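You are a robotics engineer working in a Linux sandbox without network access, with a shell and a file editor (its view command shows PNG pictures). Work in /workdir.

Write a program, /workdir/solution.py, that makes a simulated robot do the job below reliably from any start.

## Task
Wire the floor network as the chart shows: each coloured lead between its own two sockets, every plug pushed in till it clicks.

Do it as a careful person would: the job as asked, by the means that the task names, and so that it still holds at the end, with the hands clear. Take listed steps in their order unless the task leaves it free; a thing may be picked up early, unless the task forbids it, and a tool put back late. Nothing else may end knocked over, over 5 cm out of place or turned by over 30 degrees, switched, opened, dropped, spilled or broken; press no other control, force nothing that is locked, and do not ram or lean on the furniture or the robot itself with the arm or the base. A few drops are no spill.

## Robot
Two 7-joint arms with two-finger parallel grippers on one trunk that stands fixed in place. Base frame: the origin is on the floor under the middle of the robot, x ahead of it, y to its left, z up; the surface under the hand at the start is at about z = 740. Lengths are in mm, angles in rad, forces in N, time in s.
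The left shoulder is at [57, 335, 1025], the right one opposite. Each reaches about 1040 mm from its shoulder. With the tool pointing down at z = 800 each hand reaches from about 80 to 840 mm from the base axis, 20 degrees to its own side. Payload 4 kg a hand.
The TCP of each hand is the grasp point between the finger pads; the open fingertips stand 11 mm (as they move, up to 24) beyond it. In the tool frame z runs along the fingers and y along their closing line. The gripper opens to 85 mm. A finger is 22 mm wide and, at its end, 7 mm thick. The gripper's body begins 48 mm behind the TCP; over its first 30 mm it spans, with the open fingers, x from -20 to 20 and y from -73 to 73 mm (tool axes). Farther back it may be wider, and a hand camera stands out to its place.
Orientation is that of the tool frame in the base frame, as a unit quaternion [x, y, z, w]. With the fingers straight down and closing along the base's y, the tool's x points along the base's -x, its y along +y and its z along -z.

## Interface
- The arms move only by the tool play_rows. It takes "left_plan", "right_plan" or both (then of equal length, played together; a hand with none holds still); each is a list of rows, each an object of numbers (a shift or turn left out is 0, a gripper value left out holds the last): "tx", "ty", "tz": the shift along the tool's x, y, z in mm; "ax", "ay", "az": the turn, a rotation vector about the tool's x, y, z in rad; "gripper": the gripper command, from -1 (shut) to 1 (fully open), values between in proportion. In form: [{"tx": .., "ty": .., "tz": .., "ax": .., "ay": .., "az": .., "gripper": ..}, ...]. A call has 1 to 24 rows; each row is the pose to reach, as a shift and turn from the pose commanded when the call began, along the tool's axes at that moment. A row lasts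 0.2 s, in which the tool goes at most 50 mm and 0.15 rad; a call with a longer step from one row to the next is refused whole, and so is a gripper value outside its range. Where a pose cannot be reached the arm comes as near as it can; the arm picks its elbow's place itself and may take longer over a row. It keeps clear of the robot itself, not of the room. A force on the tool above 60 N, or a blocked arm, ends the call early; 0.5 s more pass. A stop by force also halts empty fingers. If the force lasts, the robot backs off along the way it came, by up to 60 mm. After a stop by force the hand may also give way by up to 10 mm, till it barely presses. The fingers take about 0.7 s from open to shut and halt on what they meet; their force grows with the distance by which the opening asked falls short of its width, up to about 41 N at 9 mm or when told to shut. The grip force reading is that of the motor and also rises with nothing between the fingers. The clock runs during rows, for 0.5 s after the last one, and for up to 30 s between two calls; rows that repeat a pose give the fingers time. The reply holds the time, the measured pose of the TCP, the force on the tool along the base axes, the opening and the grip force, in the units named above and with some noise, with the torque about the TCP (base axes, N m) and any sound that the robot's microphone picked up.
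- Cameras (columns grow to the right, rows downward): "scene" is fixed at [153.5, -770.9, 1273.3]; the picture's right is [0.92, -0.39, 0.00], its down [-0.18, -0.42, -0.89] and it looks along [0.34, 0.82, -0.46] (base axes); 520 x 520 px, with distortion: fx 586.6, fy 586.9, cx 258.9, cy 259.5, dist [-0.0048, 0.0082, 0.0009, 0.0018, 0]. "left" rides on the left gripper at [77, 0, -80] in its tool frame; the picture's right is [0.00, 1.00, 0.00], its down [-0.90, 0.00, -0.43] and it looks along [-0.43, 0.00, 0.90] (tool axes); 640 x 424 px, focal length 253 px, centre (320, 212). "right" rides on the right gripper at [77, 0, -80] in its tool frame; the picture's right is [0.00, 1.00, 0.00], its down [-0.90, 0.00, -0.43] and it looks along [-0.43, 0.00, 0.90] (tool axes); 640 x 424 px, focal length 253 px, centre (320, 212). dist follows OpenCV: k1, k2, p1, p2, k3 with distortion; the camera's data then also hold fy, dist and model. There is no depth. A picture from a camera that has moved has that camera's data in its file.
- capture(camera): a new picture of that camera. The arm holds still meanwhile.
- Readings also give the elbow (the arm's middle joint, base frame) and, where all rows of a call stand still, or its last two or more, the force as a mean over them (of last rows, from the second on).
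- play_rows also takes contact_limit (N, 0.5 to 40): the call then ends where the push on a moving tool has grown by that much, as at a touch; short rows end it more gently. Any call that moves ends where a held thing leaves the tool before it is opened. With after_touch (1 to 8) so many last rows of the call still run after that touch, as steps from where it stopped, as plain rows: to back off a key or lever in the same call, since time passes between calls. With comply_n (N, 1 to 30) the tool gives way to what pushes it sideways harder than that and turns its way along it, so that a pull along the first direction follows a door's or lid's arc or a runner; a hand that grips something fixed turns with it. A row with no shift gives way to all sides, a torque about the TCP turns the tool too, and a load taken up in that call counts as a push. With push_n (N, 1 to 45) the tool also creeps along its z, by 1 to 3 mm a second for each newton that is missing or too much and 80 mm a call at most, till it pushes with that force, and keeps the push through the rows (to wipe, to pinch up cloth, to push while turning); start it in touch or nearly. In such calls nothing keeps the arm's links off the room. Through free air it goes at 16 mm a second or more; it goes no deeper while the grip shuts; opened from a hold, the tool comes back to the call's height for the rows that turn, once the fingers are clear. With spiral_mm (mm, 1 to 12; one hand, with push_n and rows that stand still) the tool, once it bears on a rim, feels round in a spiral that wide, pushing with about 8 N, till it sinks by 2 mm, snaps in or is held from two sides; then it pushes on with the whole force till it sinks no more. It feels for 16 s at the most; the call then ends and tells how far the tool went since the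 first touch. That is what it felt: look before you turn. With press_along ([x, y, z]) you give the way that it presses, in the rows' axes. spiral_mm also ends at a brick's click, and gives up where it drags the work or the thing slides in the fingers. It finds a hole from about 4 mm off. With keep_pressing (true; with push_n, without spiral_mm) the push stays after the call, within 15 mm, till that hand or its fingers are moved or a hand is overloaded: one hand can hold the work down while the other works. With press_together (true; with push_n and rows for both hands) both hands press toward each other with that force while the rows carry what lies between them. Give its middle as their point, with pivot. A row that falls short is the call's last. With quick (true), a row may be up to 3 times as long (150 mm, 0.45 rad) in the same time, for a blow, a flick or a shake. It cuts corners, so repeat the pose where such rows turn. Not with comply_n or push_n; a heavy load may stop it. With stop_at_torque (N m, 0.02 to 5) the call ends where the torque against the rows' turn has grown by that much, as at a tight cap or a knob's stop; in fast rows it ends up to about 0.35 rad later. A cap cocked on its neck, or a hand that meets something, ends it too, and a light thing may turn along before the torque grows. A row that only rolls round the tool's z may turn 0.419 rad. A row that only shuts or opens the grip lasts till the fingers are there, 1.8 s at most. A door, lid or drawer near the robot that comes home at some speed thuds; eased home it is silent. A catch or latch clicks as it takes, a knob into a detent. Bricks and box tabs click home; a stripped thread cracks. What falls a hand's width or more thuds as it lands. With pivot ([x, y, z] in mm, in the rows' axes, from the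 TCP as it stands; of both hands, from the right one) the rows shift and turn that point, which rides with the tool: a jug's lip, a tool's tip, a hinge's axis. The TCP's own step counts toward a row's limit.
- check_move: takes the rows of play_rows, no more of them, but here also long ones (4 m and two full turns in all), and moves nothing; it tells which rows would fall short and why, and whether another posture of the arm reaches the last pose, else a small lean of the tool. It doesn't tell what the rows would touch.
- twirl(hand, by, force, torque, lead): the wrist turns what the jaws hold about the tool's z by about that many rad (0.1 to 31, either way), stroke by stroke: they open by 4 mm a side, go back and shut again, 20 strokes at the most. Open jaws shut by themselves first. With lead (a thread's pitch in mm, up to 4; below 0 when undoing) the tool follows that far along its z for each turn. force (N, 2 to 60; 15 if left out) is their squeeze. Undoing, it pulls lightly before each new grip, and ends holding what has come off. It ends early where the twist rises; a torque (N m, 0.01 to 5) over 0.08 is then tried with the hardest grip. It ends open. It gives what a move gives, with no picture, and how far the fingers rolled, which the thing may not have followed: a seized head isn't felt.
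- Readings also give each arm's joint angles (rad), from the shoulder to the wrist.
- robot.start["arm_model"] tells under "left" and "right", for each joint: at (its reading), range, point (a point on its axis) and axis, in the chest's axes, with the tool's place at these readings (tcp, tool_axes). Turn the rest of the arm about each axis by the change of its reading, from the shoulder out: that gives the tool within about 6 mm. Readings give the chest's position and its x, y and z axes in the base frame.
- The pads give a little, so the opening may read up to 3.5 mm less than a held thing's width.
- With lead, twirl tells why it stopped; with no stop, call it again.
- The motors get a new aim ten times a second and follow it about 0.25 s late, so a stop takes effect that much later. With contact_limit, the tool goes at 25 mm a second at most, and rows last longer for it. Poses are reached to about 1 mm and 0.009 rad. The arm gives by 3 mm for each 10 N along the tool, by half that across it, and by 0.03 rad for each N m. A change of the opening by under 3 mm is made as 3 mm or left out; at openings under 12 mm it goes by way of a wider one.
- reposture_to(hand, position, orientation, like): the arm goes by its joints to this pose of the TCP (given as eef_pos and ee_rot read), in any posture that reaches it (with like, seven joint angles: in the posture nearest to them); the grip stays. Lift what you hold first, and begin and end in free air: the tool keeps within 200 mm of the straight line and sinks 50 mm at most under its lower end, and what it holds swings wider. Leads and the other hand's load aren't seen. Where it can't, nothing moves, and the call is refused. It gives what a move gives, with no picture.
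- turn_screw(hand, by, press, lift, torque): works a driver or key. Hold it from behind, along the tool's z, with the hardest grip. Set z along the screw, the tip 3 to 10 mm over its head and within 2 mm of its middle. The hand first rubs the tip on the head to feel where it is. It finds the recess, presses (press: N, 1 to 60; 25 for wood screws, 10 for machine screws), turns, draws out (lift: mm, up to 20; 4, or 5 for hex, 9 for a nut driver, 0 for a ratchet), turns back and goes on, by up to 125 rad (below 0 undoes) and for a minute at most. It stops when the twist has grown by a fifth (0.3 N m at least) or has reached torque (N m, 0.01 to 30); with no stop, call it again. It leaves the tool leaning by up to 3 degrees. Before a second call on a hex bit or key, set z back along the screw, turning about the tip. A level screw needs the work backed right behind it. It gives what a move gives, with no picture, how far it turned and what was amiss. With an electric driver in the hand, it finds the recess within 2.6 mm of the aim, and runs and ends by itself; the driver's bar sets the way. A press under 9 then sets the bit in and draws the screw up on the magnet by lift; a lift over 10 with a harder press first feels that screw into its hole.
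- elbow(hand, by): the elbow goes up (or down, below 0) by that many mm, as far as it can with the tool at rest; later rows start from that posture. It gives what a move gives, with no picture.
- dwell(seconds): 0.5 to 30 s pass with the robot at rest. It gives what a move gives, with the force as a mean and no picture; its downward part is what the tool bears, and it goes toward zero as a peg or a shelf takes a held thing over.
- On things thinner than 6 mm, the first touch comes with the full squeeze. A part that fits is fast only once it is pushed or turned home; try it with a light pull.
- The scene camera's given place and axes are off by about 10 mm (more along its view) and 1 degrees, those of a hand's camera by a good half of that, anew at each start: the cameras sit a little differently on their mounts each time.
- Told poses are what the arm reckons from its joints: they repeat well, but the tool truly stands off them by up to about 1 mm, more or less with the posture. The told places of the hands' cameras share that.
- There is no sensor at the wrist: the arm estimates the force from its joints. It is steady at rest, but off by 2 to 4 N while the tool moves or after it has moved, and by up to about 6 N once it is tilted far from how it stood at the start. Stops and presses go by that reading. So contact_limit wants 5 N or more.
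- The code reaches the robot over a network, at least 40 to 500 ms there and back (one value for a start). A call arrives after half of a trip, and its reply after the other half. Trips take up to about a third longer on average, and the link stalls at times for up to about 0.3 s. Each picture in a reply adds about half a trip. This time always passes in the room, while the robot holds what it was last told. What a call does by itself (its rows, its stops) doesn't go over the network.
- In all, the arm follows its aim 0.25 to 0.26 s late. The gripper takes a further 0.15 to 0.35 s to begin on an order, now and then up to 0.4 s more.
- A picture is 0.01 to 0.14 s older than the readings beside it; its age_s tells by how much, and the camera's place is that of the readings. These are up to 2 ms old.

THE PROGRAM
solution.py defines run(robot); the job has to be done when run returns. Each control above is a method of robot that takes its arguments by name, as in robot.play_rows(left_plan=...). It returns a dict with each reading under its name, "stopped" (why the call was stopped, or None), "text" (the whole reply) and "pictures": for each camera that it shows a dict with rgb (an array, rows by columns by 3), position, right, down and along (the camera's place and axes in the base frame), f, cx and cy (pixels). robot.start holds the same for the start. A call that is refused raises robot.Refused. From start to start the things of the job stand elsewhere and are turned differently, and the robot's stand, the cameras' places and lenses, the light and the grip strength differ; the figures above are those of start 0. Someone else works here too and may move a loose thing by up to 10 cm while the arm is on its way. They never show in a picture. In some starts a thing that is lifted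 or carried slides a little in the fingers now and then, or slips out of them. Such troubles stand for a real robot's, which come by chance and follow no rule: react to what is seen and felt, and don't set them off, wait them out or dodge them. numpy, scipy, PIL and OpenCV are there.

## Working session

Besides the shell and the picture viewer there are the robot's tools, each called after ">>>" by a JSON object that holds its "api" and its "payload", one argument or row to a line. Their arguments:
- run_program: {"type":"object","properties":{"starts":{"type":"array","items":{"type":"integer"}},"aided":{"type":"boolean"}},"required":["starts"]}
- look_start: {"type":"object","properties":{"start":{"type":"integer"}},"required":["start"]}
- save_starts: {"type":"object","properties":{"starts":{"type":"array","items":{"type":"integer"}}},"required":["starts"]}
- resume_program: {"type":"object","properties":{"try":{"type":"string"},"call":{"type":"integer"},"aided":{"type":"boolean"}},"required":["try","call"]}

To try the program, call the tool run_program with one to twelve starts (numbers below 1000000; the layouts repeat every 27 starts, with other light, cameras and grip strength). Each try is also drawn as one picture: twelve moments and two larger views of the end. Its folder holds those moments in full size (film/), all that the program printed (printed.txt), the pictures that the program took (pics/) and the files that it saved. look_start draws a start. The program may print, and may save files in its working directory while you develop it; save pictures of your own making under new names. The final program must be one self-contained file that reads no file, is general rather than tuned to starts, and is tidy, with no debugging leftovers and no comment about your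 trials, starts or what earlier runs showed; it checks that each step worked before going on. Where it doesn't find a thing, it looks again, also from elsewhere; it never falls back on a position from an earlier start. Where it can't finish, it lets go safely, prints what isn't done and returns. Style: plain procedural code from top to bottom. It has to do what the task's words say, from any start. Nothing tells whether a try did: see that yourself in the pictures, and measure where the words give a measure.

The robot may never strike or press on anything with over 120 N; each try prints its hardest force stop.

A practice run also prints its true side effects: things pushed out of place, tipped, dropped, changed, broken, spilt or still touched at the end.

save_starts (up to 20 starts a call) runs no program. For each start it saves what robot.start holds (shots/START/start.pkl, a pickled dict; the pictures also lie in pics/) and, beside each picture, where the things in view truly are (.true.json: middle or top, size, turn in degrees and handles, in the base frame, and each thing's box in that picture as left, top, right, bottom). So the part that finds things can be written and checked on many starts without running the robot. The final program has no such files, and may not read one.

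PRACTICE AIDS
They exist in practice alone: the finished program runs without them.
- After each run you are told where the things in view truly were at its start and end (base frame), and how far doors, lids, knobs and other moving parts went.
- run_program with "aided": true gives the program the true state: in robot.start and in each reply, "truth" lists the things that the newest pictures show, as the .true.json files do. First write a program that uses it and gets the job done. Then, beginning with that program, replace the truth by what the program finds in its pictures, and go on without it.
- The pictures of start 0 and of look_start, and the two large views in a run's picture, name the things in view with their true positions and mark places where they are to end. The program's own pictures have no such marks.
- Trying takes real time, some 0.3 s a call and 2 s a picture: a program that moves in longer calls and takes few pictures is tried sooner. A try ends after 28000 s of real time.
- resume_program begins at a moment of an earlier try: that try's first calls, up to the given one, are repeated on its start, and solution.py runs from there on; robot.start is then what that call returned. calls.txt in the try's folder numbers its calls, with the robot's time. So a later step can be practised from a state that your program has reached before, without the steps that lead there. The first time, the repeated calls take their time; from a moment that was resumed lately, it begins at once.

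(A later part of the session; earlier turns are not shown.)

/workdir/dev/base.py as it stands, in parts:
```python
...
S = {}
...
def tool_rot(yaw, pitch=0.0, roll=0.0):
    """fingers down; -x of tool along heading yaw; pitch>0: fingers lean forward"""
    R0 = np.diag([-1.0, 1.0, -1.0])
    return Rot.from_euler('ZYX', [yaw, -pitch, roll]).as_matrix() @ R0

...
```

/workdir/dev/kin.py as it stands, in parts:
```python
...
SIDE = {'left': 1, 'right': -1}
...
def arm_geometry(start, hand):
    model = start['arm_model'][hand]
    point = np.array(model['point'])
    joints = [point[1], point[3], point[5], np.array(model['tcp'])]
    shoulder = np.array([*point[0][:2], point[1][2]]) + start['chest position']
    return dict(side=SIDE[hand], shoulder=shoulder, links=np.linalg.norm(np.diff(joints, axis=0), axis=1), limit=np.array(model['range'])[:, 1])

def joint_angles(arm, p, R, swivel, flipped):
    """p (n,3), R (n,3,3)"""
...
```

```bash
cd /workdir && ls . dev runs && cat dev/base.py dev/e6.py dev/kin.py
```

```text
.:
dev
pics
runs
shots
solution.py
start0
view

dev:
base.py
calib0.py
e1.py
e2.py
e3.py
e4.py
e5.py
e6.py
kin.py
meas.py
meas2.py
show.py
t_board.py
t_cal.py
t_col.py
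t_kin.py
vis.py

runs:
003_start0
004_start0
005_start0
006_start0
007_start0
008_start1
008_start12
008_start13
008_start14
008_start17
008_start19
008_start2
008_start23
008_start25
008_start3
008_start5
008_start7
import pickle, time
import numpy as np
import cv2
from scipy.spatial.transform import Rotation as Rot

S = {}
LOG = []

def tool_rot(yaw, pitch=0.0, roll=0.0):
    """fingers down; -x of tool along heading yaw; pitch>0: fingers lean forward"""
    R0 = np.diag([-1.0, 1.0, -1.0])
    return Rot.from_euler('ZYX', [yaw, -pitch, roll]).as_matrix() @ R0

def pose(hand):
    r = S['r']
    return np.array(r[hand + '_eef_pos'], float), Rot.from_quat(r[hand + '_ee_rot']).as_matrix()

def rows_to(hand, p, R, grip=None, step=40.0, astep=0.13, n=None):
    p0, R0 = pose(hand)
    d = R0.T @ (np.asarray(p, float) - p0)
    a = Rot.from_matrix(R0.T @ R).as_rotvec()
    if n is None:
        n = max(1, int(np.ceil(max(np.linalg.norm(d) / step, np.linalg.norm(a) / astep))))
    rows = []
    for i in range(1, n + 1):
        f = i / n
        row = dict(zip(('tx', 'ty', 'tz', 'ax', 'ay', 'az'), map(float, np.r_[d * f, a * f])))
        if grip is not None:
            row['gripper'] = grip
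        rows.append(row)
    return rows

def play(robot, hand, rows, **kw):
    t = time.time()
    r = robot.play_rows(**{hand + '_plan': rows}, **kw)
    S['r'] = r
    print('   play', hand, len(rows), kw, 't', r['time_s'], 'pos', r[hand + '_eef_pos'], 'F', r[hand + '_force'], 'w', r[hand + '_width'], r[hand+'_grip_force'], 'stop', r['stopped'], list(r.get('pictures', {})), round(time.time() - t, 1), [ (k,v) for k,v in r.items() if 'sound' in k])
    return r

def move(robot, hand, p, R, grip=None, step=40.0, **kw):
    while True:
        rows = rows_to(hand, p, R, grip, step)
        r = play(robot, hand, rows[:24], **kw)
        if len(rows) <= 24 or r['stopped']:
            return r

def snap(robot, cam, name=None):
    t = time.time()
    r = robot.capture(camera=cam)
    S['r'] = {**S['r'], **r}
    print('   snap', cam, name, round(time.time() - t, 1))
    if name:
        pickle.dump(r, open(name + '.pkl', 'wb'))
    return r
def both(robot, goals, grip=None):
    n = max(len(rows_to(h, *goals[h], step=45, astep=0.14)) for h in goals)
    plans = {h + '_plan': (lambda r: r + r[-1:])(rows_to(h, *goals[h], grip=grip, n=n)) for h in goals}
    S['r'] = r = robot.play_rows(**plans)
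    print(n, r['time_s'], r['stopped'], r['left_eef_pos'], r['right_eef_pos'], [l for l in r['text'].split('\n') if 'short' in l or 'reach' in l])
def run(robot):
    S['r'] = robot.start
    out = []
    for x, y, z, yaw, pitch, roll in [(440, 220, 990, 0, 0.1, 0), (450, 220, 890, -0.5, 0.3, 0), (450, 220, 880, 0.1, 0.5, 0), (470, 200, 880, 0.5, 0, 0.3), (480, 230, 890, 1.4, 0.1, 0)]:
        both(robot, {h: ([x, s * y, z], tool_rot(s * yaw, pitch, s * roll)) for h, s in (('left', 1), ('right', -1))}, -1.0)
        for h in ('left', 'right'):
            q = robot.capture(camera=h)
            out.append(dict(hand=h, pic=q['pictures'][h], reading={k: v for k, v in S['r'].items() if k.startswith(h)}, truth=q.get('truth')))
    pickle.dump(dict(views=out, arm=robot.start['arm_model']), open('survey.pkl', 'wb'))
import numpy as np
from scipy.spatial.transform import Rotation as Rot
SIDE = {'left': 1, 'right': -1}
UP = np.array([0.0, 0.0, 1.0])

def arm_geometry(start, hand):
    model = start['arm_model'][hand]
    point = np.array(model['point'])
    joints = [point[1], point[3], point[5], np.array(model['tcp'])]
    shoulder = np.array([*point[0][:2], point[1][2]]) + start['chest position']
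    return dict(side=SIDE[hand], shoulder=shoulder, links=np.linalg.norm(np.diff(joints, axis=0), axis=1), limit=np.array(model['range'])[:, 1])

def joint_angles(arm, p, R, swivel, flipped):
    """p (n,3), R (n,3,3)"""
    upper, fore, tool = arm['links']
    reach = p - tool * R[:, :, 2] - arm['shoulder']
    span = np.linalg.norm(reach, axis=1, keepdims=True)
    n = reach / span
    bend = np.arccos(np.clip((span[:, 0] ** 2 - upper ** 2 - fore ** 2) / (2 * upper * fore), -1, 1))
    lift = np.arccos(np.clip((upper ** 2 + span ** 2 - fore ** 2) / (2 * upper * span), -1, 1))
    up = UP - n[:, 2:] * n
    up /= np.linalg.norm(up, axis=1, keepdims=True)
    out = np.cos(swivel) * up + np.sin(swivel) * arm['side'] * np.cross(up, n)
    along, hinge = np.cos(lift) * n + np.sin(lift) * out, np.cross(out, n)
    upper_rot = Rot.from_matrix(np.stack([np.cross(hinge, along), hinge, along], -1))
    wrist_rot = (upper_rot * Rot.from_rotvec(np.outer(bend, [0, 1, 0]))).inv() * Rot.from_matrix(R * [-1, -1, 1])
    wrist = wrist_rot.as_euler('ZYZ')
    if flipped:
        wrist = wrist * [1, -1, 1] + [np.pi, 0, np.pi]
    s = arm['side']
    q = np.c_[upper_rot.as_euler('ZYZ'), bend, wrist] * [-s, 1, s, 1, s, 1, s]
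    return (q + np.pi) % (2 * np.pi) - np.pi

def joint_room(arm, q):
    q = np.unwrap(q, axis=0)
    return min((arm['limit'] - np.abs(q)).min(), q[:, 3].min() - 0.15, np.abs(q[:, 5]).min() - 0.1)
```

```bash
cd /workdir && cat dev/vis.py dev/t_kin.py dev/show.py
```

```text
import numpy as np, cv2
from scipy.spatial.transform import Rotation as Rot
from scipy.optimize import least_squares
np.set_printoptions(precision=3, suppress=True, linewidth=170)

def make_view(pic, mount=np.zeros(6)):
    u, _, vt = np.linalg.svd(np.c_[pic['right'], pic['down'], pic['along']])
    axes = u @ vt
    return dict(rgb=pic['rgb'], f=pic['f'], c=np.array([pic['cx'], pic['cy']]) - 0.5,
                p=np.asarray(pic['position'], float) + axes @ mount[:3], R=axes @ Rot.from_rotvec(mount[3:]).as_matrix())

def project(view, points):
    q = (points - view['p']) @ view['R']
    return q[..., :2] / np.maximum(q[..., 2:], 1.0) * view['f'] + view['c']

def on_plane(view, pixels, z):
    d = np.concatenate([(pixels - view['c']) / view['f'], np.ones(pixels.shape[:-1] + (1,))], -1) @ view['R'].T
    return view['p'] + d * ((z - view['p'][2]) / d[..., 2:])

def resample(view, origin, da, db, shape, image=None):
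    """out[i, j] shows the point origin + i da + j db"""
    K = np.array([[view['f'], 0, view['c'][0]], [0, view['f'], view['c'][1]], [0, 0, 1]])
    H = K @ view['R'].T @ np.c_[db, da, np.asarray(origin) - view['p']]
    image = view['rgb'] if image is None else image
    flags = cv2.INTER_LINEAR | cv2.WARP_INVERSE_MAP
    out = cv2.warpPerspective(image, H, shape[::-1], flags=flags)
    seen = cv2.warpPerspective(free_pixels(view), H, shape[::-1], flags=flags) == 255
    ahead = np.add.outer(H[2, 1] * np.arange(shape[0]), H[2, 0] * np.arange(shape[1])) + H[2, 2] > 0
    return out, seen & ahead

def free_pixels(view):
    if 'free' not in view:
        g = cv2.GaussianBlur(view['rgb'].max(-1), (0, 0), 1.0)
        dark = cv2.morphologyEx((g < 0.45 * np.median(g)).astype(np.uint8), cv2.MORPH_OPEN, np.ones((3, 3)))
        n, lab = cv2.connectedComponents(dark)
        own = np.isin(lab, np.setdiff1d(lab[-3:], [0]))
        own[:235] = False
        view['free'] = np.where(cv2.dilate(own.astype(np.uint8), np.ones((13, 13))) > 0, 0, 255).astype(np.uint8)
    return view['free']

def peak_offset(r, i, j):
    return np.array([0.5 * (r[i - 1, j] - r[i + 1, j]) / (r[i - 1, j] - 2 * r[i, j] + r[i + 1, j] - 1e-9),
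                     0.5 * (r[i, j - 1] - r[i, j + 1]) / (r[i, j - 1] - 2 * r[i, j] + r[i, j + 1] - 1e-9)])

def calibrate(pics, middle, prior=0.0):
    mount, top = np.zeros(6), 740.0
    shape, half = (620, 700), 12
    for search in (24, 5, 3):
        views = [make_view(p, mount) for p in pics]
        origin = np.array([middle[0] - 310, middle[1] - 350, top])
        maps = []
        for v in views:
            im, seen = resample(v, origin, [1, 0, 0], [0, 1, 0], shape)
            lg = np.log(im.astype(np.float32) + 8)
            g = lg.mean(-1)
            tint = cv2.GaussianBlur(lg - g[..., None], (0, 0), 1.5)
            plain = np.abs(tint - np.median(tint[seen], 0)).max(-1) < 0.15
            fine = cv2.GaussianBlur(g, (0, 0), 0.8) - cv2.GaussianBlur(g, (0, 0), 5)
            good = (seen & plain & (np.abs(fine) < 0.4)).astype(np.uint8)
            maps.append((fine, cv2.erode(good, np.ones((2 * half + 1,) * 2)) > 0))
        pairs = []
        r = half + search
        for i in range(len(views)):
            for j in range(i):
                found = []
                for a, b in np.argwhere((maps[i][1] & maps[j][1])[40:-40:18, 40:-40:18]) * 18 + 40:
                    score = cv2.matchTemplate(maps[j][0][a - r:a + r + 1, b - r:b + r + 1],
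                                              maps[i][0][a - half:a + half + 1, b - half:b + half + 1], cv2.TM_CCOEFF_NORMED)
                    k, l = np.unravel_index(score.argmax(), score.shape)
                    if score[k, l] > 0.65 and 0 < k < 2 * search and 0 < l < 2 * search:
                        found.append([[a, b, 0], [*([a + k - search, b + l - search] + peak_offset(score, k, l)), 0]])
                if found:
                    found = np.array(found) + origin
                    pairs.append((i, j, project(views[i], found[:, 0]), project(views[j], found[:, 1])))
        def misfit(x):
            vs = [make_view(p, x[:6]) for p in pics]
            return np.concatenate([(on_plane(vs[i], a, x[6]) - on_plane(vs[j], b, x[6]))[:, :2].ravel() for i, j, a, b in pairs])
        fit = least_squares(lambda x: np.r_[misfit(x), np.full(100, prior * (x[6] - 740))], np.r_[mount, top], loss='cauchy', f_scale=2.0 if search > 10 else 0.5, x_scale='jac')
        mount, top = fit.x[:6], fit.x[6]
    return mount, top, len(fit.fun) // 2, np.median(np.abs(fit.fun))

SOCKET_Z = 42.0
SOCKETS = {**{f'ROOM {201 + i}': -278.0 + 32 * i for i in range(6)},
           **{f'HUB {n}': -32.0 + 32 * i for i, n in enumerate(['1', '2', '3', '4', '5', 'UP'])},
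           'MODEM LAN': 238.0, 'MODEM LINE': 270.0}

def heading(yaw):
    return np.array([np.cos(yaw), np.sin(yaw), 0.0])

def rough_board(views, top):
    res, n = 2.0, 800
    origin = np.array([600 - n * res / 2, -n * res / 2, top + SOCKET_Z])
    total, count = np.zeros((n, n), np.float32), np.zeros((n, n), np.float32)
    for v in views:
        g = np.log(cv2.GaussianBlur(v['rgb'].max(-1).astype(np.float32), (0, 0), 0.7) + 8)
        pit = cv2.morphologyEx(g, cv2.MORPH_BLACKHAT, np.ones((1, 25)))
        im, seen = resample(v, origin, [res, 0, 0], [0, res, 0], (n, n), np.minimum(pit, 0.8))
        total += im * seen; count += seen
    dark = total / (count + 0.5)
    along = np.arange(-300, 294, res)
    comb = np.zeros(len(along), np.float32)
    for u in SOCKETS.values():
        comb += 2.0 * (np.abs(along + 6 - 0 + u) < 8) - (np.abs(along + 6 + u) < 16)
    best = (-1,)
    for yaw in np.radians(np.arange(-35, 35, 0.5)):
        M = cv2.getRotationMatrix2D((n / 2, n / 2), np.degrees(yaw), 1)
        turned = cv2.warpAffine(dark, M, (n, n), flags=cv2.INTER_LINEAR | cv2.WARP_INVERSE_MAP)
        score = cv2.matchTemplate(turned, np.tile(comb, (4, 1)), cv2.TM_CCORR)
        i, j = np.unravel_index(score.argmax(), score.shape)
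        if score[i, j] > best[0]:
            col, row = M @ [j + (-6 - along[0]) / res, i + 1.5, 1]
            best = (score[i, j] / 1, origin + [row * res, col * res, 0], yaw)
    return best, dark
from kin import *
from vis import *
from base import tool_rot
import pickle,glob
st=pickle.load(open('shots/0/start.pkl','rb'))
arms={h:arm_geometry(st,h) for h in SIDE}; print(arms)
for h in SIDE:
    for sw in (0,0.2,0.4):
        print(joint_angles(arms[h],np.array([st[h+'_eef_pos']]),Rot.from_quat([st[h+'_ee_rot']]).as_matrix(),sw,False),st[h+'_joint angles'])
B={1:(719,186,7),12:(657,-203,-11.5),13:(656,-45,-14),14:(607,-120,-8.5),17:(674,166,13.5),19:(703,252,9.5),2:(699,225,10),23:(657,52,2),25:(572,74,12.5),3:(602,20,-8),5:(576,76,6.5),7:(603,220,12)}
W={'red':('ROOM 202','HUB 3'),'green':('ROOM 203','HUB 1'),'blue':('ROOM 205','HUB 4'),'white':('ROOM 206','HUB 2'),'yellow':('HUB UP','MODEM LAN')}
def best(c,hd,sock,yaw,fams=(0,1)):
    out=[]
    for h in SIDE:
      for fl in fams:
        bb=(-9,)
        for pitch in (0.35,0.52,0.7):
            f=np.linspace(0,1,6); d=(hd-yaw+np.pi)%(2*np.pi)-np.pi
            R=np.array([tool_rot(yaw+d*(1-t),pitch) for t in f]); p=np.outer(1-f,c)+np.outer(f,sock-13*heading(yaw))+np.outer([0,1,1,1,1,0],[0,0,60])-20*R[:,:,2]
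            for sw in np.arange(-0.3,1.3,0.2):
                r=joint_room(arms[h],joint_angles(arms[h],p,R,sw,fl))
                bb=max(bb,(min(r,0.4)-0.1*pitch-0.05*abs(sw-0.5),r,pitch,sw))
        out.append((h[0]+'AC'[fl],bb))
    return out
for s,(x,y,yaw) in B.items():
    d=pickle.load(open(f'runs/008_start{s}/survey.pkl','rb')); yaw=np.radians(yaw); print(s)
    for t in d['views'][0]['truth']:
        if 'plug' in t['name']:
            hd=np.radians(t['yaw']+90); end=0 if np.sin(hd)>0 else 1
            sock=np.array([x,y,782])+heading(yaw-np.pi/2)*SOCKETS[W[t['name'].split()[0]][end]]
            o=best(np.array(t['centre']),hd,sock,yaw)
            if s in (1,12,19) or max(b[1] for n,b in o)<0.3: print('  ',t['name'][:3],end,t['centre'][:2],' '.join(f'{n}:{b[1]:.2f}/{b[2]:.2f}/{b[3]:.1f}' if b[1]>0 else '   -   ' for n,b in o))
import sys,pickle,cv2,numpy as np
def load(f):
    r=pickle.load(open(f,'rb')); 
    if 'pictures' in r:
        (c,p),=r['pictures'].items(); return c,p
    return r.get('cam','left'),r
if __name__=='__main__':
    out=sys.argv[1]; sc=float(sys.argv[2]); ims=[]
    for f in sys.argv[3:]:
        c,p=load(f); im=p['rgb'][...,::-1].copy()
        if c!='scene': im=im[::-1,::-1].copy()
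        else: im=cv2.copyMakeBorder(cv2.resize(im,(424,424)),0,0,0,216,cv2.BORDER_CONSTANT)
        im=cv2.resize(im,None,fx=sc,fy=sc,interpolation=cv2.INTER_CUBIC)
        cv2.putText(im,f.split('/')[-1],(5,25),0,0.7,(0,255,255),2); ims.append(im)
    while len(ims)%2: ims.append(ims[0]*0)
    cv2.imwrite(out,np.vstack([np.hstack(ims[i:i+2]) for i in range(0,len(ims),2)]))
```

View /workdir/start0/pics/000_scene.png

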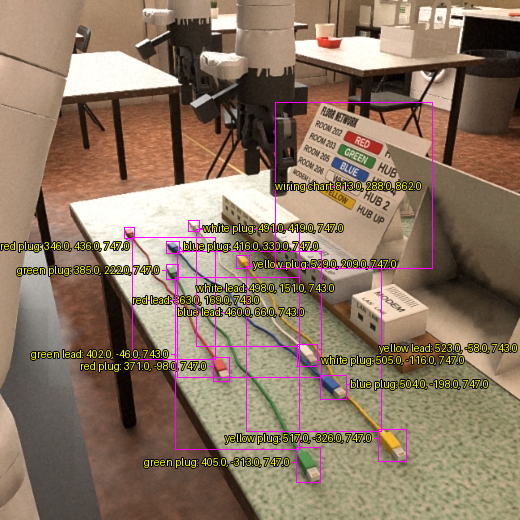

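```bash
cd /workdir && cat > dev/e7.py <<'EOF'
def show(tag, r):
    print(tag, 't', r.get('time_s'), 'stopped', r.get('stopped'), [ (h, r[h+'_eef_pos'], r[h+'_joint angles']) for h in SIDE])
def go(robot, arm, hand, p, R, sw, fl, tag):
    q = joint_angles(arm, np.array([p], float), R[None], sw, fl)[0]
    t=time.time()
    try:
        r = robot.reposture_to(hand=hand, position=[float(x) for x in p], orientation=[float(x) for x in Rot.from_matrix(R).as_quat()], like=[float(x) for x in q])
        S['r'] = r
        print(tag, hand, 'want', q.round(2), 'got', r[hand+'_joint angles'], r[hand+'_eef_pos'], 't', r['time_s'], r['stopped'], round(time.time()-t,1))
        return r
    except robot.Refused as e:
        print(tag, hand, 'want', q.round(2), 'REFUSED', e, round(time.time()-t,1))
def run(robot):
    S['r'] = robot.start
    show('start', robot.start)
    arms = {h: arm_geometry(robot.start, h) for h in SIDE}
    r = go(robot, arms['right'], 'right', (330, -560, 1050), tool_rot(0, 0.1), 0.4, False, 'park')
    if r: print(r['text'])
    go(robot, arms['left'], 'left', (440, 220, 990), tool_rot(0, 0.1), 0.4, False, 'A0')
    go(robot, arms['left'], 'left', (500, 400, 860), tool_rot(1.57, 0.4), 0.5, False, 'A left')
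    go(robot, arms['left'], 'left', (500, 0, 860), tool_rot(-1.57, 0.4), 0.5, True, 'C right')
    go(robot, arms['left'], 'left', (500, 400, 860), tool_rot(1.57, 0.4), 0.5, False, 'A left')
    go(robot, arms['left'], 'left', (500, 400, 860), tool_rot(1.57, 0.4), 0.7, True, 'C left')
    go(robot, arms['left'], 'left', (500, 0, 860), tool_rot(-1.57, 0.4), 0.5, True, 'C right')
    t=time.time()
    r = robot.check_move(left_plan=[dict(tx=0, ty=0, tz=50), dict(tx=0, ty=600, tz=0)])
    print({k:v for k,v in r.items()}, time.time()-t)
    r = robot.check_move(left_plan=[dict(tx=0, ty=0, tz=50)])
    print({k:v for k,v in r.items()}, time.time()-t)
    go(robot, arms['left'], 'left', (330, 560, 1050), tool_rot(0, 0.1), 0.4, False, 'park')
EOF
cat dev/base.py dev/kin.py dev/e7.py > solution.py
```

```text
(no output)
```

>>> {"api": "run_program", "payload": {
  "starts": [1,2],
  "aided": true
}}

```text
start 1: the program ran to its end; ended at 88 s after 10 calls; force stops 0; side effects: none; picture: runs/009_start1/film.png
truly, at the start (base frame, mm): red lead middle [484.0, 307.0, 743.0]; red plug middle [491.0, 574.0, 747.0], turned -1.0 degrees; red plug middle [479.0, 40.0, 747.0], turned 179.0 degrees; green lead middle [525.0, 85.0, 743.0]; green plug middle [491.0, 350.0, 747.0], turned 7.0 degrees; green plug middle [558.0, -181.0, 747.0], turned -173.0 degrees; yellow lead middle [601.0, 19.0, 743.0]; yellow plug middle [545.0, 280.0, 747.0], turned 12.0 degrees; yellow plug middle [656.0, -243.0, 747.0], turned -168.0 degrees; blue lead middle [682.0, 324.0, 743.0]; blue plug middle [661.0, 591.0, 747.0], turned 5.0 degrees; blue plug middle [703.0, 58.0, 747.0], turned -175.0 degrees; white lead middle [648.0, 178.0, 743.0]; white plug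 middle [624.0, 445.0, 747.0], turned 5.0 degrees; white plug middle [671.0, -88.0, 747.0], turned -175.0 degrees
truly, at the end (base frame, mm): red lead middle [484.0, 307.0, 743.0]; red plug middle [491.0, 574.0, 747.0], turned -1.0 degrees; red plug middle [479.0, 40.0, 747.0], turned 179.0 degrees; green lead middle [525.0, 85.0, 743.0]; green plug middle [491.0, 350.0, 747.0], turned 7.0 degrees; green plug middle [558.0, -181.0, 747.0], turned -173.0 degrees; yellow lead middle [601.0, 19.0, 743.0]; yellow plug middle [545.0, 280.0, 747.0], turned 12.0 degrees; yellow plug middle [656.0, -243.0, 747.0], turned -168.0 degrees; blue lead middle [682.0, 324.0, 743.0]; blue plug middle [661.0, 591.0, 747.0], turned 5.0 degrees; blue plug middle [703.0, 58.0, 747.0], turned -175.0 degrees; white lead middle [648.0, 178.0, 743.0]; white plug middle [624.0, 445.0, 747.0], turned 5.0 degrees; white plug middle [671.0, -88.0, 747.0], turned -175.0 degrees
reach': '', 'truth': [{'name': 'red lead', 'centre': [484.0, 307.0, 743.0], 'corners': [[490.0, 552.0, 747.0], [479.0, 62.0, 747.0], [479.0, 62.0, 747.0], [490.0, 552.0, 747.0]], 'top_z': 747.0}, {'name': 'red plug', 'centre': [491.0, 574.0, 747.0], 'size': [14.0, 14.0, 49.0], 'yaw': -1.0, 'tilt': 90, 'foot_top_z': [740.0, 753.0]}, {'name': 'red plug', 'centre': [479.0, 40.0, 747.0], 'size': [14.0, 14.0, 49.0], 'yaw': 179.0, 'tilt': 90, 'foot_top_z': [740.0, 753.0]}, {'name': 'green lead', 'centre': [525.0, 85.0, 743.0], 'corners': [[494.0, 328.0, 747.0], [494.0, 328.0, 747.0], [555.0, -159.0, 747.0], [555.0, -159.0, 747.0]], 'top_z': 747.0}, {'name': 'green plug', 'centre': [491.0, 350.0, 747.0], 'size': [14.0, 14.0, 49.0], 'yaw': 7.0, 'tilt': 90, 'foot_top_z': [740.0, 753.0]}, {'name': 'green plug', 'centre': [558.0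, -181.0, 747.0], 'size': [14.0, 14.0, 49.0], 'yaw': -173.0, 'tilt': 90, 'foot_top_z': [740.0, 753.0]}, {'name': 'yellow lead', 'centre': [601.0, 19.0, 743.0], 'corners': [[550.0, 258.0, 747.0], [550.0, 258.0, 747.0], [652.0, -221.0, 747.0], [652.0, -221.0, 747.0]], 'top_z': 747.0}, {'name': 'yellow plug', 'centre': [545.0, 280.0, 747.0], 'size': [14.0, 14.0, 49.0], 'yaw': 12.0, 'tilt': 90, 'foot_top_z': [740.0, 753.0]}, {'name': 'yellow plug', 'centre': [656.0, -243.0, 747.0], 'size': [14.0, 14.0, 49.0], 'yaw': -168.0, 'tilt': 90, 'foot_top_z': [740.0, 753.0]}, {'name': 'blue lead', 'centre': [682.0, 324.0, 743.0], 'corners': [[663.0, 569.0, 747.0], [702.0, 80.0, 747.0], [702.0, 80.0, 747.0], [663.0, 569.0, 747.0]], 'top_z': 747.0}, {'name': 'blue plug', 'centre': [661.0, 591.0, 747.0], 'size': [14.0, 14.0, 49.0], 'yaw': 5.0, 'tilt': 90, 'foot_top_z': [740.0, 753.0]}, {'name': 'blue plug', 'centre': [703.0, 58.0, 747.0], 'size': [14.0, 14.0, 49.0], 'yaw': -175.0, 'tilt': 90, 'foot_top_z': [740.0, 753.0]}, {'name': 'white lead', 'centre': [648.0, 178.0, 743.0], 'corners': [[626.0, 422.0, 747.0], [626.0, 422.0, 747.0], [669.0, -66.0, 747.0], [669.0, -66.0, 747.0]], 'top_z': 747.0}, {'name': 'white plug', 'centre': [624.0, 445.0, 747.0], 'size': [14.0, 14.0, 49.0], 'yaw': 5.0, 'tilt': 90, 'foot_top_z': [740.0, 753.0]}, {'name': 'white plug', 'centre': [671.0, -88.0, 747.0], 'size': [14.0, 14.0, 49.0], 'yaw': -175.0, 'tilt': 90, 'foot_top_z': [740.0, 753.0]}], 'pictures': {}} 0.6920261383056641
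park left want [-1.94  0.28 -1.47  1.78  0.24  1.25 -2.72] got [-1.84, 0.274, -1.326, 1.754, 0.227, 1.237, -2.674] [330.3, 560.0, 1050.1] t 88.1 None 9.8

start 2: the program ran to its end; ended at 86 s after 10 calls; force stops 0; side effects: none; picture: runs/009_start2/film.png
truly, at the start (base frame, mm): red lead middle [500.0, 353.0, 744.0]; red plug middle [446.0, 613.0, 747.0], turned 6.0 degrees; red plug middle [607.0, 111.0, 747.0], turned -148.0 degrees; green lead middle [504.0, 164.0, 743.0]; green plug middle [436.0, 423.0, 747.0], turned 13.0 degrees; green plug middle [559.0, -97.0, 747.0], turned -176.0 degrees; yellow lead middle [514.0, 109.0, 744.0]; yellow plug middle [527.0, 375.0, 747.0], turned 1.0 degrees; yellow plug middle [518.0, -157.0, 747.0], turned -169.0 degrees; blue lead middle [592.0, 139.0, 743.0]; blue plug middle [556.0, 405.0, 747.0], turned 8.0 degrees; blue plug middle [628.0, -126.0, 747.0], turned -172.0 degrees; white lead middle [643.0, 194.0, 743.0]; white plug middle [621.0, 460.0, 747.0], turned 5.0 degrees; white plug middle [664.0, -73.0, 747.0], turned -175.0 degrees
truly, at the end (base frame, mm): red lead middle [500.0, 353.0, 744.0]; red plug middle [446.0, 613.0, 747.0], turned 6.0 degrees; red plug middle [607.0, 111.0, 747.0], turned -148.0 degrees; green lead middle [504.0, 164.0, 743.0]; green plug middle [436.0, 423.0, 747.0], turned 13.0 degrees; green plug middle [559.0, -97.0, 747.0], turned -176.0 degrees; yellow lead middle [514.0, 109.0, 744.0]; yellow plug middle [527.0, 375.0, 747.0], turned 1.0 degrees; yellow plug middle [518.0, -157.0, 747.0], turned -169.0 degrees; blue lead middle [592.0, 139.0, 743.0]; blue plug middle [556.0, 405.0, 747.0], turned 8.0 degrees; blue plug middle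 [628.0, -126.0, 747.0], turned -172.0 degrees; white lead middle [643.0, 194.0, 743.0]; white plug middle [621.0, 460.0, 747.0], turned 5.0 degrees; white plug middle [664.0, -73.0, 747.0], turned -175.0 degrees
', 'truth': [{'name': 'red lead', 'centre': [500.0, 353.0, 744.0], 'corners': [[448.0, 590.0, 747.0], [448.0, 590.0, 747.0], [595.0, 130.0, 747.0], [595.0, 130.0, 747.0]], 'top_z': 747.0}, {'name': 'red plug', 'centre': [446.0, 613.0, 747.0], 'size': [14.0, 14.0, 49.0], 'yaw': 6.0, 'tilt': 90, 'foot_top_z': [740.0, 753.0]}, {'name': 'red plug', 'centre': [607.0, 111.0, 747.0], 'size': [14.0, 14.0, 49.0], 'yaw': -148.0, 'tilt': 89, 'foot_top_z': [740.0, 754.0]}, {'name': 'green lead', 'centre': [504.0, 164.0, 743.0], 'corners': [[441.0, 401.0, 747.0], [441.0, 401.0, 747.0], [557.0, -74.0, 747.0], [557.0, -74.0, 747.0]], 'top_z': 747.0}, {'name': 'green plug', 'centre': [436.0, 423.0, 747.0], 'size': [14.0, 14.0, 49.0], 'yaw': 13.0, 'tilt': 90, 'foot_top_z': [740.0, 753.0]}, {'name': 'green plug', 'centre': [559.0, -97.0, 747.0], 'size': [14.0, 14.0, 49.0], 'yaw': -176.0, 'tilt': 90, 'foot_top_z': [740.0, 753.0]}, {'name': 'yellow lead', 'centre': [514.0, 109.0, 744.0], 'corners': [[527.0, 353.0, 747.0], [513.0, -134.0, 747.0], [513.0, -134.0, 747.0], [527.0, 353.0, 747.0]], 'top_z': 747.0}, {'name': 'yellow plug', 'centre': [527.0, 375.0, 747.0], 'size': [14.0, 14.0, 49.0], 'yaw': 1.0, 'tilt': 90, 'foot_top_z': [740.0, 753.0]}, {'name': 'yellow plug', 'centre': [518.0, -157.0, 747.0], 'size': [14.0, 14.0, 49.0], 'yaw': -169.0, 'tilt': 90, 'foot_top_z': [740.0, 753.0]}, {'name': 'blue lead', 'centre': [592.0, 139.0, 743.0], 'corners': [[559.0, 382.0, 747.0], [625.0, -103.0, 747.0], [625.0, -103.0, 747.0], [559.0, 382.0, 747.0]], 'top_z': 747.0}, {'name': 'blue plug',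 'centre': [556.0, 405.0, 747.0], 'size': [14.0, 14.0, 49.0], 'yaw': 8.0, 'tilt': 90, 'foot_top_z': [740.0, 753.0]}, {'name': 'blue plug', 'centre': [628.0, -126.0, 747.0], 'size': [14.0, 14.0, 49.0], 'yaw': -172.0, 'tilt': 90, 'foot_top_z': [740.0, 753.0]}, {'name': 'white lead', 'centre': [643.0, 194.0, 743.0], 'corners': [[623.0, 438.0, 747.0], [663.0, -50.0, 747.0], [663.0, -50.0, 747.0], [623.0, 438.0, 747.0]], 'top_z': 747.0}, {'name': 'white plug', 'centre': [621.0, 460.0, 747.0], 'size': [14.0, 14.0, 49.0], 'yaw': 5.0, 'tilt': 90, 'foot_top_z': [740.0, 753.0]}, {'name': 'white plug', 'centre': [664.0, -73.0, 747.0], 'size': [14.0, 14.0, 49.0], 'yaw': -175.0, 'tilt': 90, 'foot_top_z': [740.0, 753.0]}], 'pictures': {}} 0.6022815704345703
park left want [-1.94  0.28 -1.47  1.78  0.24  1.25 -2.72] got [-1.838, 0.276, -1.328, 1.754, 0.232, 1.239, -2.681] [329.9, 560.1, 1049.7] t 85.9 None 9.2
```

```bash
cd /workdir && for s in 1 2; do cut -c1-700 runs/009_start$s/printed.txt; done
```

```text
start t 0.0 stopped None [('left', [426.6, 337.4, 1098.8], [2.087, -0.658, 1.335, 1.578, 0.642, 1.705, 2.433]), ('right', [449.2, -96.0, 1041.2], [0.199, 0.405, -0.511, 1.419, 0.199, 1.368, 2.426])]
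park right want [-1.94  0.28 -1.47  1.78  0.24  1.25 -2.72] got [-1.838, 0.274, -1.328, 1.754, 0.232, 1.239, -2.679] [330.1, -559.9, 1049.9] t 15.5 None 13.5
time_s: 15.5
left_eef_pos: [426.6, 337.4, 1098.8]
left_ee_rot: [-0.001, 1.0, -0.001, 0.001]
left_force: [-0.4, -0.7, 1.1]
left_torque: [0.01, -0.01, -0.05]
left_width: 85.3
left_grip_force: 0.0
left_joint angles: [2.087, -0.658, 1.335, 1.578, 0.642, 1.705, 2.433]
left_elbow: [192.9, 543.9, 1361.9]
right_eef_pos: [330.1, -559.9, 1049.9]
right_ee_rot: [0.001, 0.999, -0.001, 0.05]
right_force: [-0.5, 0.5, -1.3]
right_torque: [-0.18, 0.05, -0.16]
right_width: 85.3
right_grip_force: 0.0
right_joint angles: [-1.838, 0.274, -1.328, 1.754, 0.232, 1.239, -2.679]
right_elbow: [21.9, -432.0, 1430.8]
chest position: [-0.0, 0.1, 1024.7]
chest axes: [[1.0, 0.0, 0.0], [0.0, 1.0, 0.0], [0.0, 0.0, 1.0]]
A0 left want [-0.54  0.35 -1.12  1.83  0.42  1.1   2.42] got [-0.504, 0.389, -1.093, 1.803, 0.45, 1.105, 2.409] [440.3, 220.5, 990.6] t 22.8 None 6.3
A left left want [-0.4   0.71 -0.79  1.82  0.97  1.17  0.7 ] got [-0.394, 0.737, -0.791, 1.798, 0.986, 1.176, 0.703] [500.3, 400.2, 860.2] t 28.5 None 5.5
C right left want [-0.    0.77 -0.73  1.66 -2.91 -0.65  0.88] got [-0.014, 0.808, -0.778, 1.639, -2.831, -0.668, 0.822] [499.5, -0.6, 860.2] t 40.3 None 10.8
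A left left want [-0.4   0.71 -0.79  1.82  0.97  1.17  0.7 ] got [-0.391, 0.733, -0.78, 1.794, 0.974, 1.173, 0.71] [500.4, 400.3, 860.4] t 52.1 None 10.7
C left left want [-0.51  0.81 -1.02  1.82 -2.05 -1.32 -2.54] got [-0.459, 0.794, -0.923, 1.801, -2.079, -1.258, -2.506] [500.1, 399.9, 860.2] t 66.5 None 12.3
C right left want [-0.    0.77 -0.73  1.66 -2.91 -0.65  0.88] got [-0.016, 0.805, -0.773, 1.646, -2.84, -0.66, 0.827] [499.7, 0.1, 859.9] t 76.9 None 9.4
{'stopped': None, 'text': 'left hand would fall short: row 2 (row 2: joint 4 at its end (1 is at the shoulder); short by 345.0 mm and 0.0 rad; no clear posture reaches the last pose from here)', 'left hand would fall short': 'row 2 (row 2: joint 4 at its end (1 is at the shoulder); short by 345.0 mm and 0.0 rad; no clear posture reaches the last pose from here)', 'truth': [{'name': 'red lead', 'centre': [484.0, 307.0, 743.0], 'corners': [[490.0, 552.0, 747.0], [479.0, 62.0, 747.0], [479.0, 62.0, 747.0], [490.0, 552.0, 747.0]], 'top_z': 747.0}, {'name': 'red plug', 'centre': [491.0, 574.0, 747.0], 'size': [14.0, 14.0, 49.0], 'yaw': -1.0, 'tilt': 90, 'foot_top_z': [740.0, 753.0]}, {'name': 're
{'stopped': None, 'text': 'every row is in reach', 'every row is in reach': '', 'truth': [{'name': 'red lead', 'centre': [484.0, 307.0, 743.0], 'corners': [[490.0, 552.0, 747.0], [479.0, 62.0, 747.0], [479.0, 62.0, 747.0], [490.0, 552.0, 747.0]], 'top_z': 747.0}, {'name': 'red plug', 'centre': [491.0, 574.0, 747.0], 'size': [14.0, 14.0, 49.0], 'yaw': -1.0, 'tilt': 90, 'foot_top_z': [740.0, 753.0]}, {'name': 'red plug', 'centre': [479.0, 40.0, 747.0], 'size': [14.0, 14.0, 49.0], 'yaw': 179.0, 'tilt': 90, 'foot_top_z': [740.0, 753.0]}, {'name': 'green lead', 'centre': [525.0, 85.0, 743.0], 'corners': [[494.0, 328.0, 747.0], [494.0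, 328.0, 747.0], [555.0, -159.0, 747.0], [555.0, -159.0, 747.0]]
park left want [-1.94  0.28 -1.47  1.78  0.24  1.25 -2.72] got [-1.84, 0.274, -1.326, 1.754, 0.227, 1.237, -2.674] [330.3, 560.0, 1050.1] t 88.1 None 9.8
start t 0.0 stopped None [('left', [475.4, 437.2, 1058.7], [0.394, 0.372, 0.946, 1.496, -0.302, 1.426, -2.58]), ('right', [486.9, -539.3, 1017.7], [-0.051, 0.461, 0.642, 1.431, -0.278, 1.342, -2.438])]
park right want [-1.94  0.28 -1.47  1.78  0.24  1.25 -2.72] got [-1.831, 0.279, -1.321, 1.749, 0.23, 1.246, -2.683] [330.0, -560.4, 1050.0] t 5.8 None 5.1
time_s: 5.8
left_eef_pos: [475.3, 437.2, 1058.7]
left_ee_rot: [0.0, 1.0, 0.0, 0.001]
left_force: [-0.4, 0.9, -1.0]
left_torque: [-0.12, -0.1, -0.02]
left_width: 85.3
left_grip_force: 0.1
left_joint angles: [0.394, 0.372, 0.946, 1.497, -0.302, 1.426, -2.58]
left_elbow: [208.1, 277.0, 1415.0]
right_eef_pos: [330.0, -560.4, 1050.0]
right_ee_rot: [0.003, 0.999, 0.001, 0.049]
right_force: [-0.9, 1.4, -1.1]
right_torque: [0.1, 0.06, -0.06]
right_width: 85.3
right_grip_force: 0.0
right_joint angles: [-1.831, 0.279, -1.321, 1.749, 0.23, 1.246, -2.683]
right_elbow: [21.9, -434.0, 1430.9]
chest position: [-0.0, 0.0, 1024.7]
chest axes: [[1.0, 0.0, 0.0], [0.0, 1.0, 0.0], [0.0, 0.0, 1.0]]
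A0 left want [-0.54  0.35 -1.12  1.83  0.42  1.1   2.42] got [-0.503, 0.38, -1.075, 1.805, 0.433, 1.094, 2.429] [440.1, 220.5, 990.0] t 20.9 None 13.3
A left left want [-0.4   0.71 -0.79  1.82  0.97  1.17  0.7 ] got [-0.398, 0.738, -0.796, 1.801, 0.991, 1.176, 0.698] [500.3, 400.1, 859.7] t 26.6 None 5.3
C right left want [-0.    0.77 -0.73  1.66 -2.91 -0.65  0.88] got [-0.017, 0.806, -0.775, 1.641, -2.84, -0.667, 0.831] [500.1, 0.3, 860.5] t 38.3 None 10.7
A left left want [-0.4   0.71 -0.79  1.82  0.97  1.17  0.7 ] got [-0.401, 0.737, -0.799, 1.803, 0.99, 1.176, 0.698] [499.6, 400.4, 860.0] t 50.1 None 10.3
C left left want [-0.51  0.81 -1.02  1.82 -2.05 -1.32 -2.54] got [-0.464, 0.796, -0.932, 1.806, -2.073, -1.26, -2.508] [500.0, 399.6, 860.3] t 64.5 None 12.2
C right left want [-0.    0.77 -0.73  1.66 -2.91 -0.65  0.88] got [-0.017, 0.81, -0.782, 1.639, -2.827, -0.67, 0.82] [500.2, -0.1, 860.1] t 74.8 None 8.4
{'stopped': None, 'text': 'left hand would fall short: row 2 (row 2: joint 4 at its end (1 is at the shoulder); short by 345.0 mm and 0.0 rad; no clear posture reaches the last pose from here)', 'left hand would fall short': 'row 2 (row 2: joint 4 at its end (1 is at the shoulder); short by 345.0 mm and 0.0 rad; no clear posture reaches the last pose from here)', 'truth': [{'name': 'red lead', 'centre': [500.0, 353.0, 744.0], 'corners': [[448.0, 590.0, 747.0], [448.0, 590.0, 747.0], [595.0, 130.0, 747.0], [595.0, 130.0, 747.0]], 'top_z': 747.0}, {'name': 'red plug', 'centre': [446.0, 613.0, 747.0], 'size': [14.0, 14.0, 49.0], 'yaw': 6.0, 'tilt': 90, 'foot_top_z': [740.0, 753.0]}, {'name': 'r
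{'stopped': None, 'text': 'every row is in reach', 'every row is in reach': '', 'truth': [{'name': 'red lead', 'centre': [500.0, 353.0, 744.0], 'corners': [[448.0, 590.0, 747.0], [448.0, 590.0, 747.0], [595.0, 130.0, 747.0], [595.0, 130.0, 747.0]], 'top_z': 747.0}, {'name': 'red plug', 'centre': [446.0, 613.0, 747.0], 'size': [14.0, 14.0, 49.0], 'yaw': 6.0, 'tilt': 90, 'foot_top_z': [740.0, 753.0]}, {'name': 'red plug', 'centre': [607.0, 111.0, 747.0], 'size': [14.0, 14.0, 49.0], 'yaw': -148.0, 'tilt': 89, 'foot_top_z': [740.0, 754.0]}, {'name': 'green lead', 'centre': [504.0, 164.0, 743.0], 'corners': [[441.0, 401.0, 747.0], [441.0, 401.0, 747.0], [557.0, -74.0, 747.0], [557.0, -74.0, 747.0
park left want [-1.94  0.28 -1.47  1.78  0.24  1.25 -2.72] got [-1.838, 0.276, -1.328, 1.754, 0.232, 1.239, -2.681] [329.9, 560.1, 1049.7] t 85.9 None 9.2
```

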